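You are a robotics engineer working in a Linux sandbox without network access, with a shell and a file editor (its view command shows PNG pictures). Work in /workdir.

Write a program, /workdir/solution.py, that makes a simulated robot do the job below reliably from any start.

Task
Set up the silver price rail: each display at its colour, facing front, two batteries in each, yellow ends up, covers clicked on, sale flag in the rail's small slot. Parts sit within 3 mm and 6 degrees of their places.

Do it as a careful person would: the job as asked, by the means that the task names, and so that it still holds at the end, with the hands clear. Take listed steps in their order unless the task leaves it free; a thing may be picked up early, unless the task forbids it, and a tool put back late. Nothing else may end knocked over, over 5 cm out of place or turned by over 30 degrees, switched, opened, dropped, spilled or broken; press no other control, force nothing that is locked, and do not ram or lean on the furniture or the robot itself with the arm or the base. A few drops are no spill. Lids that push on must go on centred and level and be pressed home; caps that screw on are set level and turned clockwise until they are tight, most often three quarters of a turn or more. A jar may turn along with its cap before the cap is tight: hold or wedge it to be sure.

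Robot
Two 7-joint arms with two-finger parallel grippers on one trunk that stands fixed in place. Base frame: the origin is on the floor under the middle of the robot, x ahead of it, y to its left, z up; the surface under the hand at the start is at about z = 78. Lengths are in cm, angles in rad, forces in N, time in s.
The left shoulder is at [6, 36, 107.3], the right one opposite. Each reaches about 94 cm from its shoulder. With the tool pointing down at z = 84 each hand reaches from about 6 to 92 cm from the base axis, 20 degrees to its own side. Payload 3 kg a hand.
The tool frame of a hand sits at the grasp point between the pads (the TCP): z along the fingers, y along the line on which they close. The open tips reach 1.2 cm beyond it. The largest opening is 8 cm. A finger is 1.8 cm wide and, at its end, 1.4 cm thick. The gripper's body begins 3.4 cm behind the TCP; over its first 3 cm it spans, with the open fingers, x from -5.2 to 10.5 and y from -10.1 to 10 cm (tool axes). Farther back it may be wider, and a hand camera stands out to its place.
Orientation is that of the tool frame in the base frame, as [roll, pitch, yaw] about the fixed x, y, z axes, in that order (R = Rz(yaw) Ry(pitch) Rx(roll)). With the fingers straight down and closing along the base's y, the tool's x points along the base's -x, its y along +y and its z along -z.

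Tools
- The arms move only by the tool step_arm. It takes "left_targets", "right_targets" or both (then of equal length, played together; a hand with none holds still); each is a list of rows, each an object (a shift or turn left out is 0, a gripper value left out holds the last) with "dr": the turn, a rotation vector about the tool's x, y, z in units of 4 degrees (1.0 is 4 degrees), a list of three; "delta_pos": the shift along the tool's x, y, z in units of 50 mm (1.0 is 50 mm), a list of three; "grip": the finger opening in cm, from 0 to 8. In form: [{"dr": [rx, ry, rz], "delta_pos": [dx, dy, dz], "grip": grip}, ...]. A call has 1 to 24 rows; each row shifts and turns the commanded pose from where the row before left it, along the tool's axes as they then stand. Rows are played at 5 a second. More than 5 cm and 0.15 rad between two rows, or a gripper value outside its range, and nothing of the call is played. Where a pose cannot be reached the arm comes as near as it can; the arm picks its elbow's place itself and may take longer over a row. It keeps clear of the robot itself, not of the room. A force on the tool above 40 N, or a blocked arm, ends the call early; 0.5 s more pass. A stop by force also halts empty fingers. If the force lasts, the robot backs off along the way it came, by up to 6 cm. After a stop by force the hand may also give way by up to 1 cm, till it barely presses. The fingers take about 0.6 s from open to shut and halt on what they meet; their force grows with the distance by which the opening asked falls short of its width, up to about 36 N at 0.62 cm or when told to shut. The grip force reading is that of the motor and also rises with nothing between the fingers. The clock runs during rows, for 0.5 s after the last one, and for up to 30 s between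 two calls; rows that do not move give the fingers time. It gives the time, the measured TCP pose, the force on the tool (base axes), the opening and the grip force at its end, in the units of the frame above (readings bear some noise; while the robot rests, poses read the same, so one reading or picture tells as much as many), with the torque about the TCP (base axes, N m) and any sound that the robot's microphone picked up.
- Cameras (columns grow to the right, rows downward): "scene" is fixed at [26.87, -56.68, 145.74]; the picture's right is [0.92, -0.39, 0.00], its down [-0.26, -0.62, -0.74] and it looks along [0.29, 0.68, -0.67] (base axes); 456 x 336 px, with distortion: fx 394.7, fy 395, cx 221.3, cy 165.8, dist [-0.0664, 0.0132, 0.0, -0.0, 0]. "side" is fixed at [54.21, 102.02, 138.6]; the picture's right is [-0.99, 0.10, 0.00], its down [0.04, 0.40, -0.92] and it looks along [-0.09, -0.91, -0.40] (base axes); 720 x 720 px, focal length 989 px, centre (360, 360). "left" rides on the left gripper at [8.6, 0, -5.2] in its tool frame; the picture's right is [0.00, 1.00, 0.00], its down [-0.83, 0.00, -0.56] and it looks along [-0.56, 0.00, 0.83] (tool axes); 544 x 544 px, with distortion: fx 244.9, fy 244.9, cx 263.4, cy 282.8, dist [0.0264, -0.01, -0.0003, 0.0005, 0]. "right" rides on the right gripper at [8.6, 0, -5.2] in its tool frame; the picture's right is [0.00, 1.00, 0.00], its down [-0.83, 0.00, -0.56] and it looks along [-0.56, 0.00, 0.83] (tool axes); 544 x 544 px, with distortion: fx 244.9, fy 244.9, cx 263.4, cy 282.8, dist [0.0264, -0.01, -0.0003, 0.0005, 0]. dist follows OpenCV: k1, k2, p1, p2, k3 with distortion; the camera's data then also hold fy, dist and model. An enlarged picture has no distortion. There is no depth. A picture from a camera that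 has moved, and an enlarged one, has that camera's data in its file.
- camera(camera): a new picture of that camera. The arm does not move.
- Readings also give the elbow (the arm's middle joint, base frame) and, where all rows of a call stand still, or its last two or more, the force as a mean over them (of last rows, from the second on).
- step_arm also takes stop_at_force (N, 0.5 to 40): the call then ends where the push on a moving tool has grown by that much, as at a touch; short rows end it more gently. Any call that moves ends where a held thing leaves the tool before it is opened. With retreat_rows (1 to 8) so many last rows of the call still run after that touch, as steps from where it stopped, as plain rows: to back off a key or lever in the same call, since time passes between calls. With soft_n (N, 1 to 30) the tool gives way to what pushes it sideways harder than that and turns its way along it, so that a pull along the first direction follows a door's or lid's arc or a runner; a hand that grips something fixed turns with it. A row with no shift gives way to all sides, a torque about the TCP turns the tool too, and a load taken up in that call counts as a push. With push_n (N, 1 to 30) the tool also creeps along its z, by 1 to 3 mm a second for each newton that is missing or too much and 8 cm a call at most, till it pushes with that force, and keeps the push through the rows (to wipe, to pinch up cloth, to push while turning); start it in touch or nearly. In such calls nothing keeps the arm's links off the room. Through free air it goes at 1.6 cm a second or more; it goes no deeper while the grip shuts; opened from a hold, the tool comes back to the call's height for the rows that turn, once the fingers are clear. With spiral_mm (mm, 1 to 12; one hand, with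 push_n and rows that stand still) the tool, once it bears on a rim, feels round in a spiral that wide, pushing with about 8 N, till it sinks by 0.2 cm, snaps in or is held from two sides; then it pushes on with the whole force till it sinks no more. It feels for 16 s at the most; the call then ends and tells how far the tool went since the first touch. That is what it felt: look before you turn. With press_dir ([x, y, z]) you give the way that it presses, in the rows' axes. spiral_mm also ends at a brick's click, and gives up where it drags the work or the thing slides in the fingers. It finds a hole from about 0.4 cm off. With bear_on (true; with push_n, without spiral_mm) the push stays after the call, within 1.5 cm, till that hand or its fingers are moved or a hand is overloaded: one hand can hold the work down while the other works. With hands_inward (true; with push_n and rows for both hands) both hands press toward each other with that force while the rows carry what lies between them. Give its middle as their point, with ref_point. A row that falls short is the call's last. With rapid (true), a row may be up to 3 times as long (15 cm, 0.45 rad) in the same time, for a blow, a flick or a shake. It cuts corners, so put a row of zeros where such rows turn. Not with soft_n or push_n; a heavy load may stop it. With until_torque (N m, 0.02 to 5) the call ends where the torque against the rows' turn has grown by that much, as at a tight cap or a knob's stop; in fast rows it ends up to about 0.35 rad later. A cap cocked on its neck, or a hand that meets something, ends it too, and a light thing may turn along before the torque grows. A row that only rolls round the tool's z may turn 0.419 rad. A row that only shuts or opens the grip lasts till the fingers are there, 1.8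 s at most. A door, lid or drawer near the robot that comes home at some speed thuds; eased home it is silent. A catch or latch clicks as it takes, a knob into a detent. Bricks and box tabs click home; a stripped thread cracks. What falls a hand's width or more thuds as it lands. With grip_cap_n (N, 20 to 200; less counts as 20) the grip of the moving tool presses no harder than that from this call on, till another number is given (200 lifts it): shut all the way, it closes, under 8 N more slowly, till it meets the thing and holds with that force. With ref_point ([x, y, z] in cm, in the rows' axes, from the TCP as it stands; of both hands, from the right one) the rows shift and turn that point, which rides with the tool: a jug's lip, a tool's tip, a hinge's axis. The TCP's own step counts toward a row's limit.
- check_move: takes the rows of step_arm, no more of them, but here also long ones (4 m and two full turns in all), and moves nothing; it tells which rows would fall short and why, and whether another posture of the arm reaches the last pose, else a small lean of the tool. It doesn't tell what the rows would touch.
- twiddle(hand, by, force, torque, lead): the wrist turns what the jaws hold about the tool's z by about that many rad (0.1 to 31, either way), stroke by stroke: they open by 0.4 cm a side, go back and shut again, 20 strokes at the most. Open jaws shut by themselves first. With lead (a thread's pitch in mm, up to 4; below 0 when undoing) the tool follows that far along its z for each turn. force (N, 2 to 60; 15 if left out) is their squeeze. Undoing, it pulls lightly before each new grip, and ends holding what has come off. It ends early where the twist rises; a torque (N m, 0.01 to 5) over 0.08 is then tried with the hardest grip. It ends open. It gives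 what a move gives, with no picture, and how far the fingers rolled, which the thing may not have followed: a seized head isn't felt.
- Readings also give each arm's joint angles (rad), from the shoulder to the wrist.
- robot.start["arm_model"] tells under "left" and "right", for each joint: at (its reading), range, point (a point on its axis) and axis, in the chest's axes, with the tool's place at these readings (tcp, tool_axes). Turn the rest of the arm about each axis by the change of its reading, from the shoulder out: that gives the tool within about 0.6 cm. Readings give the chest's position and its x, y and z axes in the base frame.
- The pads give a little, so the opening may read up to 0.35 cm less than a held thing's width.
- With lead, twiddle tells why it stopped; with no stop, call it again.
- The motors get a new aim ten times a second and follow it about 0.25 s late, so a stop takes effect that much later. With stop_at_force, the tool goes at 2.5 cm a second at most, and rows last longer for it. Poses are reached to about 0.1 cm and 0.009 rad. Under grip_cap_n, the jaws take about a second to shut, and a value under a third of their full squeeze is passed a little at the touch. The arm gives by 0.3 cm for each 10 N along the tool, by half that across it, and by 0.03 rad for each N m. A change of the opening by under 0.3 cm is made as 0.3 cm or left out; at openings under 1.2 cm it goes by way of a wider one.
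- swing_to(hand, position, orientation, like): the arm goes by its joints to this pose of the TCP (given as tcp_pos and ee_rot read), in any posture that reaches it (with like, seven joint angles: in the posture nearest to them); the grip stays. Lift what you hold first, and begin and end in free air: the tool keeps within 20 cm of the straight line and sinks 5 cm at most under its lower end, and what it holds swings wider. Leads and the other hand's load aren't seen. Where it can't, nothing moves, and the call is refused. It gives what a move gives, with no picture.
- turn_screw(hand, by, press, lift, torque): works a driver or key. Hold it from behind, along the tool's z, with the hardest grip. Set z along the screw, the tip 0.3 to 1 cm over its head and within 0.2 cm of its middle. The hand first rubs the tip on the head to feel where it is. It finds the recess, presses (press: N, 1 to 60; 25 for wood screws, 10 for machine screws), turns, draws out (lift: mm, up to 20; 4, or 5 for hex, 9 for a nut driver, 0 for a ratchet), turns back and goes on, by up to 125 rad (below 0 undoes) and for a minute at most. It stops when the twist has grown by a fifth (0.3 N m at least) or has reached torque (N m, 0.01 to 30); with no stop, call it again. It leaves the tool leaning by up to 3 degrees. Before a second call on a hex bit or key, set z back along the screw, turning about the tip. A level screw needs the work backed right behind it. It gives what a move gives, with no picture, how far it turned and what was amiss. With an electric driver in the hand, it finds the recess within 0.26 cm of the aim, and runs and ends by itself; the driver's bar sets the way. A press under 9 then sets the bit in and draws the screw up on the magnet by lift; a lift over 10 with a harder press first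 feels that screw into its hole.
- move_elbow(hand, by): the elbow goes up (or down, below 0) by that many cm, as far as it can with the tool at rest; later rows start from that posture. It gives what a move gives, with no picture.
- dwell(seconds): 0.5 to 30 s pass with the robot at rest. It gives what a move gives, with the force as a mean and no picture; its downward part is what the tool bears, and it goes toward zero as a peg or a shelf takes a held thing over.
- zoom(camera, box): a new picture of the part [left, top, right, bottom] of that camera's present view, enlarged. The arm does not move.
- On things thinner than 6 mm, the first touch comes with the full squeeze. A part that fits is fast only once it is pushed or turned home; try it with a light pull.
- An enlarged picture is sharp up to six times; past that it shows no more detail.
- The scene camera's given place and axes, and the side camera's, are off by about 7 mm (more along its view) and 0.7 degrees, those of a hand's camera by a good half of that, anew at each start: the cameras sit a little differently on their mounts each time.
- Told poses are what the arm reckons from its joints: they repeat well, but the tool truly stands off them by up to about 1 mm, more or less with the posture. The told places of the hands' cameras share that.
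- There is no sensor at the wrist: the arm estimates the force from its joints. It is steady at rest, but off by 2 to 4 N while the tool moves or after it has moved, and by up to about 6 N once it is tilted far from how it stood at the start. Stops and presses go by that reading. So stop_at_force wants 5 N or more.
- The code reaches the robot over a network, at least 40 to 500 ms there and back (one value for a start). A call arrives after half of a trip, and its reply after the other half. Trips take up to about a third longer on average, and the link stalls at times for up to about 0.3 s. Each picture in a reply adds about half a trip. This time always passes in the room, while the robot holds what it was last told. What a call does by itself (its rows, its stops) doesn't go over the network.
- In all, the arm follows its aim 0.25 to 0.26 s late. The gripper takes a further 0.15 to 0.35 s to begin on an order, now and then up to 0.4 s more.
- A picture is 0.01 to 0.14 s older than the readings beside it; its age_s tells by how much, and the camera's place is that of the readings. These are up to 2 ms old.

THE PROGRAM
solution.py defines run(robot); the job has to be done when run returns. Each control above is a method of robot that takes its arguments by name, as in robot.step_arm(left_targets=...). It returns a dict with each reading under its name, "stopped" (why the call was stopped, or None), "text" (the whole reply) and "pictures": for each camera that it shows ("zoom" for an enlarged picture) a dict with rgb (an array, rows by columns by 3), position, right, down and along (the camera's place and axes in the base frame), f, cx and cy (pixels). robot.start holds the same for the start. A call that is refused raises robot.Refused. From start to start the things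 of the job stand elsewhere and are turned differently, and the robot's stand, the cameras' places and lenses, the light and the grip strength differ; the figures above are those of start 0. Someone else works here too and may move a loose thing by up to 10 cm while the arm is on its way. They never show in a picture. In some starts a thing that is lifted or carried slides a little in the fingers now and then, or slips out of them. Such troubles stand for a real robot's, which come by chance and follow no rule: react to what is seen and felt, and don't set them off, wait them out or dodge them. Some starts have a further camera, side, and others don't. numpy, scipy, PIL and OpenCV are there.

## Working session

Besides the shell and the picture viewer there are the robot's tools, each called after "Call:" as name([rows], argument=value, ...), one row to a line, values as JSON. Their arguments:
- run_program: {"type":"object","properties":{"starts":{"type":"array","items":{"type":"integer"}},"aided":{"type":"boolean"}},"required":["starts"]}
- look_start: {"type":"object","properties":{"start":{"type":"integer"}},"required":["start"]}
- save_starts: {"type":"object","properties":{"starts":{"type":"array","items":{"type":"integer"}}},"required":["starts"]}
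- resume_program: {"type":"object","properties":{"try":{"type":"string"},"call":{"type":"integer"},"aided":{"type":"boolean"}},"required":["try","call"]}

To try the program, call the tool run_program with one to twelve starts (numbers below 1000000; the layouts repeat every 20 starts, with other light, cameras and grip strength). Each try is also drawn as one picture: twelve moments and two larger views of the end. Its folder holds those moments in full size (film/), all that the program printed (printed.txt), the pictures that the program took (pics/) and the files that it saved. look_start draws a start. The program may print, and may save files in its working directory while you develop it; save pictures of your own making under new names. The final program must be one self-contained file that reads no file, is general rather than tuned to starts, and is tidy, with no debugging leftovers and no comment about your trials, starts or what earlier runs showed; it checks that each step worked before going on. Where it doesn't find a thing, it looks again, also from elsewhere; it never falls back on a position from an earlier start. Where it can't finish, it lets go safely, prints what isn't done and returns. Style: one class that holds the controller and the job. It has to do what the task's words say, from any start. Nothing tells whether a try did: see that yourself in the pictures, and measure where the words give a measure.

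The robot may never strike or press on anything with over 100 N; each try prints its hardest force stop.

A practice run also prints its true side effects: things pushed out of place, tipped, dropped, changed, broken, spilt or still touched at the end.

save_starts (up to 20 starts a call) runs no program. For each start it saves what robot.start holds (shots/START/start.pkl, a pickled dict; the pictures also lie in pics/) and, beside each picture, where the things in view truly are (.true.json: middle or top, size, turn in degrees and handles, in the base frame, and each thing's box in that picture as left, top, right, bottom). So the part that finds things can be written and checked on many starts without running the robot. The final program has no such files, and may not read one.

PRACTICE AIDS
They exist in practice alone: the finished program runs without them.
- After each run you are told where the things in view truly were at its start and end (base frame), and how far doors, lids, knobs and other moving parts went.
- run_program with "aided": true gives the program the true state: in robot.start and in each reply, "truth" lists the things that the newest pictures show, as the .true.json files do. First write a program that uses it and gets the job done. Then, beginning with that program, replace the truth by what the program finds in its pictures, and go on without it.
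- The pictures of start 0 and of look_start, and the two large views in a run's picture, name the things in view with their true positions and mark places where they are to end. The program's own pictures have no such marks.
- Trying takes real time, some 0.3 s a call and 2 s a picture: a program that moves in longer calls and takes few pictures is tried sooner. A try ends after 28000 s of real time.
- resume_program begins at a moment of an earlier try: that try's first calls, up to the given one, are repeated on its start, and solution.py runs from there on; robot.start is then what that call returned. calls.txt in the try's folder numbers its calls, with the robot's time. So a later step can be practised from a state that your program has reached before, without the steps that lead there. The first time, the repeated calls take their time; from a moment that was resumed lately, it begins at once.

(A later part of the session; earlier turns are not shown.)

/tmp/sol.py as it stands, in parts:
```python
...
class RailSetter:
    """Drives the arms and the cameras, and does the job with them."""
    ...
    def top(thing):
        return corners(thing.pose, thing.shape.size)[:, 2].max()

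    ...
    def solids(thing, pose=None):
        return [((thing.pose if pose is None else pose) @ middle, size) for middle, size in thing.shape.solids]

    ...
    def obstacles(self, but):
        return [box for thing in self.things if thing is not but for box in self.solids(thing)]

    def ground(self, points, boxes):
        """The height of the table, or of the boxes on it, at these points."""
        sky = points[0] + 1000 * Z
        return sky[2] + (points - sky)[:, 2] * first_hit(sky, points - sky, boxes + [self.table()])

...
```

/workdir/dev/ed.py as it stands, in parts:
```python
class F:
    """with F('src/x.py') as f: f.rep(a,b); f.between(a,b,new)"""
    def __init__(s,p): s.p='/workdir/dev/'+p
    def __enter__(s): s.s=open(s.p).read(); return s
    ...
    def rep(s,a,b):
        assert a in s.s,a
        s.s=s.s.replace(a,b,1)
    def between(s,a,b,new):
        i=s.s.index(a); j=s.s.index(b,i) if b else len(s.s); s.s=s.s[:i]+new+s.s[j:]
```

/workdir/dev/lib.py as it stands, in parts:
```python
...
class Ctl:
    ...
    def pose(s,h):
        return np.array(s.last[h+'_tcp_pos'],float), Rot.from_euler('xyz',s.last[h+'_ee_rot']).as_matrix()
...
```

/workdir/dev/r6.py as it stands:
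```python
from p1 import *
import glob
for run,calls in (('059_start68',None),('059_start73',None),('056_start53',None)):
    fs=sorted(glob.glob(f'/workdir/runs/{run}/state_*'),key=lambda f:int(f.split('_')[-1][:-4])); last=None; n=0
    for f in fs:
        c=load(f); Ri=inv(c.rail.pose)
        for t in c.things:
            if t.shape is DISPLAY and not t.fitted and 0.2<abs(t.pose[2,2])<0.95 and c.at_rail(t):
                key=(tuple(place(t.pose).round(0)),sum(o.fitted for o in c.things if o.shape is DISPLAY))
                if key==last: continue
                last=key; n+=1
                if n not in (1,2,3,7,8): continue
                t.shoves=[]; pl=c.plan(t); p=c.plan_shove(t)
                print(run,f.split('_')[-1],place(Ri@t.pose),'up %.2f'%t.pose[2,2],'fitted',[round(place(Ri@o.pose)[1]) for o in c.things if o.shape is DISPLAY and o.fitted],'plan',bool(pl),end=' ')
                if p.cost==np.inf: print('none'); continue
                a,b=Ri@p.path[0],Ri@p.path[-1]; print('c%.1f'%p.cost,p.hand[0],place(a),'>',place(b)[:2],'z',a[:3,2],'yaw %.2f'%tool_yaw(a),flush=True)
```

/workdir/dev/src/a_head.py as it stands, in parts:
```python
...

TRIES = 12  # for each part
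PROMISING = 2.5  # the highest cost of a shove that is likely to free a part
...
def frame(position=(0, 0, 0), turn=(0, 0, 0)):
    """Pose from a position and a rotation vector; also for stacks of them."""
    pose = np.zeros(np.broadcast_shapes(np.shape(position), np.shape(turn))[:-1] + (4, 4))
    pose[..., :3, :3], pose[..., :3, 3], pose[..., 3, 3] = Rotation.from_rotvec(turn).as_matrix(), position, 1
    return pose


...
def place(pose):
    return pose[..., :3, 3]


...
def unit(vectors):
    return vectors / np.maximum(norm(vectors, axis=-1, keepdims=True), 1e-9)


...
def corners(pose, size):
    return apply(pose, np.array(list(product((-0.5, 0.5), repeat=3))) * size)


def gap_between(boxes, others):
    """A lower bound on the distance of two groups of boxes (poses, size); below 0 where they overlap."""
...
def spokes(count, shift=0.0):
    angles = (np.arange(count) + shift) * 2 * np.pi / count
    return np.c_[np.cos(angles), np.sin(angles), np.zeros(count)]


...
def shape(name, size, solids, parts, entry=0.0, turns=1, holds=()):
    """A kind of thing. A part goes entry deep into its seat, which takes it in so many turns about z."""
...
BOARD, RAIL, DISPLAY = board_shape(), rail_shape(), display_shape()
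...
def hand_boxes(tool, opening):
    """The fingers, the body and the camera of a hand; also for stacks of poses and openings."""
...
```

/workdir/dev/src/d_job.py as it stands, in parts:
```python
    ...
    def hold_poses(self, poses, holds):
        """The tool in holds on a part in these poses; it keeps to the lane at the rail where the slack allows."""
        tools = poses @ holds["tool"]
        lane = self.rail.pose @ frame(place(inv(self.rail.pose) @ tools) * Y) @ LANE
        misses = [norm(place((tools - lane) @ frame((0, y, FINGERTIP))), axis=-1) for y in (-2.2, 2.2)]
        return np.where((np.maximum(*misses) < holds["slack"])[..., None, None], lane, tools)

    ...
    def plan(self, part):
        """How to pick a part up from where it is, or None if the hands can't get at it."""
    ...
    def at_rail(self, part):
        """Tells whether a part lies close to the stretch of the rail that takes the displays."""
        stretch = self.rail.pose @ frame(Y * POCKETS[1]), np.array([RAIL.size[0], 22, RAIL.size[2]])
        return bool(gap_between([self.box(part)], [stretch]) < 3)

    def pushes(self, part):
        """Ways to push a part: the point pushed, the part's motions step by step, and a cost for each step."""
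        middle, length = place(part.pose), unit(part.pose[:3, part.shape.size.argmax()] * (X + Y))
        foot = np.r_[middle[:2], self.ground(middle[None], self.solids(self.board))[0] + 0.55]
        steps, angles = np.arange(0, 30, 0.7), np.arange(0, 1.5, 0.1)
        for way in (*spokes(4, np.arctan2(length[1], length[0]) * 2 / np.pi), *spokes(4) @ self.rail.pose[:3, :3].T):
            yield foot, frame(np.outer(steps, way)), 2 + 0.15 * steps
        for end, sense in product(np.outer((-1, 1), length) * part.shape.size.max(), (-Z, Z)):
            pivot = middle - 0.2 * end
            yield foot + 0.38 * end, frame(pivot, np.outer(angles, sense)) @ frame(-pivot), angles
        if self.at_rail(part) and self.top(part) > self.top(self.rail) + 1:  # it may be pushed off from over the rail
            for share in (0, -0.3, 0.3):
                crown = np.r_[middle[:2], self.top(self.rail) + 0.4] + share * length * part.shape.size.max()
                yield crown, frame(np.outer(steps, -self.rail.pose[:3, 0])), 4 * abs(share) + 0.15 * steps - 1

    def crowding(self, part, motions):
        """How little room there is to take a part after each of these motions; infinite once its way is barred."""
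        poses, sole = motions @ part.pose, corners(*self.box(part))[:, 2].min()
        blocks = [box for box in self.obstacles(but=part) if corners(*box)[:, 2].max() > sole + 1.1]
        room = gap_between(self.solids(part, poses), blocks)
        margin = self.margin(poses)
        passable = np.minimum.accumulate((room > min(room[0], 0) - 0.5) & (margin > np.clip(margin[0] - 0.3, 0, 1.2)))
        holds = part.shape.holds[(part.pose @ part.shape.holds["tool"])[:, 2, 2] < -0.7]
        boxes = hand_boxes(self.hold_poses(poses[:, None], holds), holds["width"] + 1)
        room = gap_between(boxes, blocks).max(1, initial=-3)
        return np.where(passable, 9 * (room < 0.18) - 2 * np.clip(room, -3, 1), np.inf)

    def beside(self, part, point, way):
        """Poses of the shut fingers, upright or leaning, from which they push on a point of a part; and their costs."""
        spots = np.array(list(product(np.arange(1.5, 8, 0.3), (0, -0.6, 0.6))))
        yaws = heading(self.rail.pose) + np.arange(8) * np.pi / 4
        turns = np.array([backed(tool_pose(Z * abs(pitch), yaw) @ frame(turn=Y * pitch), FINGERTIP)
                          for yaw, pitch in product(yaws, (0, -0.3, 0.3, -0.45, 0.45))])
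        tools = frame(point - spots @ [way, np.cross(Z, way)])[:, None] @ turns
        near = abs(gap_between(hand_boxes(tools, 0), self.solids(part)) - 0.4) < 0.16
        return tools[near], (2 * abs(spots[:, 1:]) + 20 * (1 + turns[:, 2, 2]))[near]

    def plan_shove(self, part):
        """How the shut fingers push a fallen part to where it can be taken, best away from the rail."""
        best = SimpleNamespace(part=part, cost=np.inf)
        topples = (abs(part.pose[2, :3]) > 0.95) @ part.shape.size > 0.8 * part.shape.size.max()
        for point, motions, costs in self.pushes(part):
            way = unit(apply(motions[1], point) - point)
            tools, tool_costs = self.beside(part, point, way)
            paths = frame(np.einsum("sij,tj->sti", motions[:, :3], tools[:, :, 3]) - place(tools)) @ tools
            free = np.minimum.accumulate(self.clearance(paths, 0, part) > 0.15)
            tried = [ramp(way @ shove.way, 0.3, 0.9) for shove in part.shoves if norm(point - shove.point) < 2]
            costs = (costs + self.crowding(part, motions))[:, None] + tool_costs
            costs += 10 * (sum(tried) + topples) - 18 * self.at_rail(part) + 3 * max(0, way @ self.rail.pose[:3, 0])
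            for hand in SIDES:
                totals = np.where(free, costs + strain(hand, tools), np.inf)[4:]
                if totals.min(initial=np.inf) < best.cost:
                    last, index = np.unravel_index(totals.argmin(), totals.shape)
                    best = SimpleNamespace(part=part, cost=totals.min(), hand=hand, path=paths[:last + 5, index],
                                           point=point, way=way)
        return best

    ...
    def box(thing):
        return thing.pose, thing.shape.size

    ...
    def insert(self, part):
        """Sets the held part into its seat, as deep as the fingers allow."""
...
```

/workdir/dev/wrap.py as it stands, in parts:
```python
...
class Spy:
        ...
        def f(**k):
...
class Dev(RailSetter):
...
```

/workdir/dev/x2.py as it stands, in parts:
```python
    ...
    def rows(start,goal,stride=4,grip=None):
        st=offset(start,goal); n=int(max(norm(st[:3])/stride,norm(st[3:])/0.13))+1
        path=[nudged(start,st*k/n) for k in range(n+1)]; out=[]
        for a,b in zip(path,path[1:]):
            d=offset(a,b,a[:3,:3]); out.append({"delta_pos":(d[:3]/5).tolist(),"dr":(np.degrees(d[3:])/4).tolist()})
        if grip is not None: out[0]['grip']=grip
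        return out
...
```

```bash
cd /workdir/dev; cat > /tmp/e.py <<'E'
import sys; sys.path.insert(0,'/workdir/dev')
from ed import F
with F('src/a_head.py') as f:
    f.rep('TRIES = 12 ','TRIES = 18 ')
with F('src/d_job.py') as f:
    f.between('    def pushes(self','    def beside(','''    def pushes(self, part):
        """Ways to push a part: the point pushed, the part's motions step by step, and a cost for each step."""
        middle, length = place(part.pose), unit(part.pose[:3, part.shape.size.argmax()] * (X + Y))
        foot = np.r_[middle[:2], self.ground(middle[None], self.solids(self.board))[0] + 0.55]
        steps, angles, span = np.arange(0, 30, 0.7), np.arange(0, 1.5, 0.1), length * part.shape.size.max()
        for way in (*spokes(4, np.arctan2(length[1], length[0]) * 2 / np.pi), *spokes(4) @ self.rail.pose[:3, :3].T):
            motions = frame(np.outer(steps, way))
            yield foot, motions, 2 + 0.15 * steps + self.crowding(part, motions)
        for end, sense in product((-span, span), (-Z, Z)):
            pivot = middle - 0.2 * end
            motions = frame(pivot, np.outer(angles, sense)) @ frame(-pivot)
            yield foot + 0.38 * end, motions, angles + self.crowding(part, motions)
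        if self.at_rail(part) and self.top(part) > self.top(self.rail) + 1:  # it may be pushed off from over the rail
            crown, motions = np.r_[middle[:2], self.top(self.rail) + 0.4], frame(np.outer(-steps, self.rail.pose[:3, 0]))
            for share in (0, -0.25, 0.25, -0.42, 0.42):
                yield crown + share * span, motions, 2 * abs(share) + 0.3 * abs(steps - 5) + self.barred(part, motions)

    def blocks(self, part):
        """The boxes that stand too high for a part to be pushed over them."""
        sole = corners(*self.box(part))[:, 2].min()
        return [box for box in self.obstacles(but=part) if corners(*box)[:, 2].max() > sole + 1.1]

    def barred(self, part, motions):
        """For each of these motions: 0, or infinity once the part has met something or the rim of the board."""
        poses = motions @ part.pose
        room, margin = gap_between(self.solids(part, poses), self.blocks(part)), self.margin(poses)
        passable = (room > min(room[0], 0) - 0.5) & (margin > np.clip(margin[0] - 0.3, 0, 1.2))
        return np.where(np.minimum.accumulate(passable), 0, np.inf)

    def crowding(self, part, motions):
        """How little room there is to take a part after each of these motions, and whether any is gained."""
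        holds = part.shape.holds[(part.pose @ part.shape.holds["tool"])[:, 2, 2] < -0.7]
        boxes = hand_boxes(self.hold_poses((motions @ part.pose)[:, None], holds), holds["width"] + 1)
        room = gap_between(boxes, self.blocks(part)).max(1, initial=-3)
        return 19 * (room < max(0.18, room[0] + 0.1)) - 2 * np.clip(room, -3, 1) + self.barred(part, motions)

''')
    f.rep('costs = (costs + self.crowding(part, motions))[:, None] + tool_costs','costs = costs[:, None] + tool_costs')
E
python3 /tmp/e.py; python3 r6.py; cat > late.py <<'E'
# harness: lets parts fall late in the carry, close to the rail
CHANCE={'display':0.55,'battery':0.4,'cover':0.35,'sale flag':0.0}
def pick(s,part,plan):
    if not hasattr(s,'dice'): s.dice=np.random.default_rng(int(abs(s.robot.start['pictures']['left']['rgb'].astype(float).sum())))
    s.left=None
    if not getattr(part,'seen',False) and s.dice.random()<CHANCE[part.shape.name]: s.left=s.dice.uniform(-6.5,-2.0)
    part.seen=True
    return RailSetter.pick(s,part,plan)
def play(s,rows,**o):
    if s.held and getattr(s,'left',None) is not None:
        t=inv(s.rail.pose)@s.tool; xs=[]
        for r in rows: t=t@frame(5*np.array(r.get('delta_pos',(0,0,0))),np.radians(4*np.array(r.get('dr',(0,0,0))))); xs.append(t[0,3])
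        if max(xs)>s.left:
            k=int(np.argmax(np.array(xs)>s.left)); s.left=None; rows=[dict(r) for r in rows[:k+1]]; rows[max(0,k-2)]['grip']=s.held.width+0.5
            RailSetter.play(s,rows); RailSetter.play(s,[{'grip':0}]); s.ev.append(f'DROP@{s.robot.n} {place(inv(s.rail.pose)@s.tool).round(0)}'); return False
    return RailSetter.play(s,rows,**o)
def line_up(s,*a):
    s.left=None; s.tries+=1; return RailSetter.line_up(s,*a)
base_attempt=Dev.attempt
def attempt(s,action,plan):
    part=plan.part
    try: base_attempt(s,action,plan)
    except RuntimeError as e:
        print('\nGAVE UP',part.shape.name,e); s.ev.clear()
        if part.shape is DISPLAY: raise
        part.fitted=True
        if part.tries<TRIES: s.things=[t for t in s.things if t is not part]
Dev.pick,Dev.play,Dev.attempt,Dev.line_up=pick,play,attempt,line_up
E
./mk.sh dev "" late.py; rm -rf src_v8; cp -r src src_v8; awk 'length>120' src/*.py
```

```text
059_start68 88.pkl [-3.74 -2.9   1.74] up 0.79 fitted [-7, 13] plan False c-16.1 r [ 2.27 -0.8   3.12] > [-2.63 -0.8 ] z [-0. -0. -1.] yaw 1.57
059_start68 378.pkl [-3.91 -4.43  1.62] up 0.76 fitted [-7, 13] plan False c-13.6 r [ 2.22 -0.55  3.35] > [-2.68 -0.55] z [-0.   -0.3  -0.96] yaw 1.57
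059_start68 398.pkl [-4.13 -5.99  1.51] up 0.70 fitted [-7, 13] plan False c-12.6 r [ 1.92 -1.5   3.35] > [-2.98 -1.5 ] z [-0.   -0.3  -0.96] yaw 1.57
059_start68 493.pkl [-4.66 16.14  1.2 ] up 0.59 fitted [-7, 13] plan False c-14.8 l [ 1.03 18.59  3.35] > [-3.87 18.59] z [-0.   -0.3  -0.96] yaw 1.57
059_start68 513.pkl [-5.1  14.54  1.14] up 0.56 fitted [-7, 13] plan False c-16.5 l [-5.46  6.74  0.42] > [-5.46  9.54] z [ 0.3   0.   -0.96] yaw -0.00
059_start73 48.pkl [-4.67  7.27  1.25] up 0.59 fitted [] plan False c-13.4 l [-4.39 -0.53  0.46] > [-4.44 10.67] z [ 0.3  -0.   -0.96] yaw 0.00
059_start73 72.pkl [-4.61  7.31  1.24] up 0.59 fitted [3] plan False c9.5 r [-4.37 15.11  0.45] > [-4.37  8.81] z [ 0.3  -0.   -0.96] yaw 0.00
059_start73 96.pkl [-4.64  7.28  1.13] up 0.59 fitted [3, 12] plan False c-13.4 l [-5.55 -0.52  0.33] > [-5.61 10.68] z [ 0.3   0.   -0.96] yaw -0.00
059_start73 468.pkl [-4.99 13.32  1.12] up 0.54 fitted [2, 12] plan False c-16.2 l [-5.34  5.52  0.41] > [-5.34  9.02] z [ 0.3  -0.   -0.96] yaw 0.00
059_start73 488.pkl [-4.96 15.47  1.11] up 0.54 fitted [2, 12] plan False c-15.1 l [-5.91  7.67  0.41] > [-5.92 10.47] z [ 0.3  -0.   -0.96] yaw 0.00
056_start53 159.pkl [-3.7  -2.25  1.97] up 0.82 fitted [-7, 12] plan True c-17.0 r [ 2.31 -0.15  3.11] > [-2.59 -0.15] z [ 0.  0. -1.] yaw 1.57
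056_start53 185.pkl [-3.82 -0.67  1.87] up 0.77 fitted [-7, 12] plan False c-17.5 r [ 2.48 -0.67  3.11] > [-2.42 -0.67] z [ 0.  0. -1.] yaw 1.57
056_start53 209.pkl [-3.97 -2.22  1.69] up 0.73 fitted [-7, 12] plan False c-17.0 r [ 2.07 -0.13  3.11] > [-2.83 -0.13] z [ 0.  0. -1.] yaw 1.57
            crown, motions = np.r_[middle[:2], self.top(self.rail) + 0.4], frame(np.outer(-steps, self.rail.pose[:3, 0]))
```

```bash
cd /workdir/dev; python3 - <<'E'
from ed import F
with F('src/d_job.py') as f:
    f.rep('''            crown, motions = np.r_[middle[:2], self.top(self.rail) + 0.4], frame(np.outer(-steps, self.rail.pose[:3, 0]))
''','''            crown = np.r_[middle[:2], self.top(self.rail) + 0.4]
            motions = frame(np.outer(-steps, self.rail.pose[:3, 0]))
''')
E
awk 'length>120' src/*.py; ./mk.sh dev "" late.py; rm -rf src_v8; cp -r src src_v8
```

```text
(no output)
```

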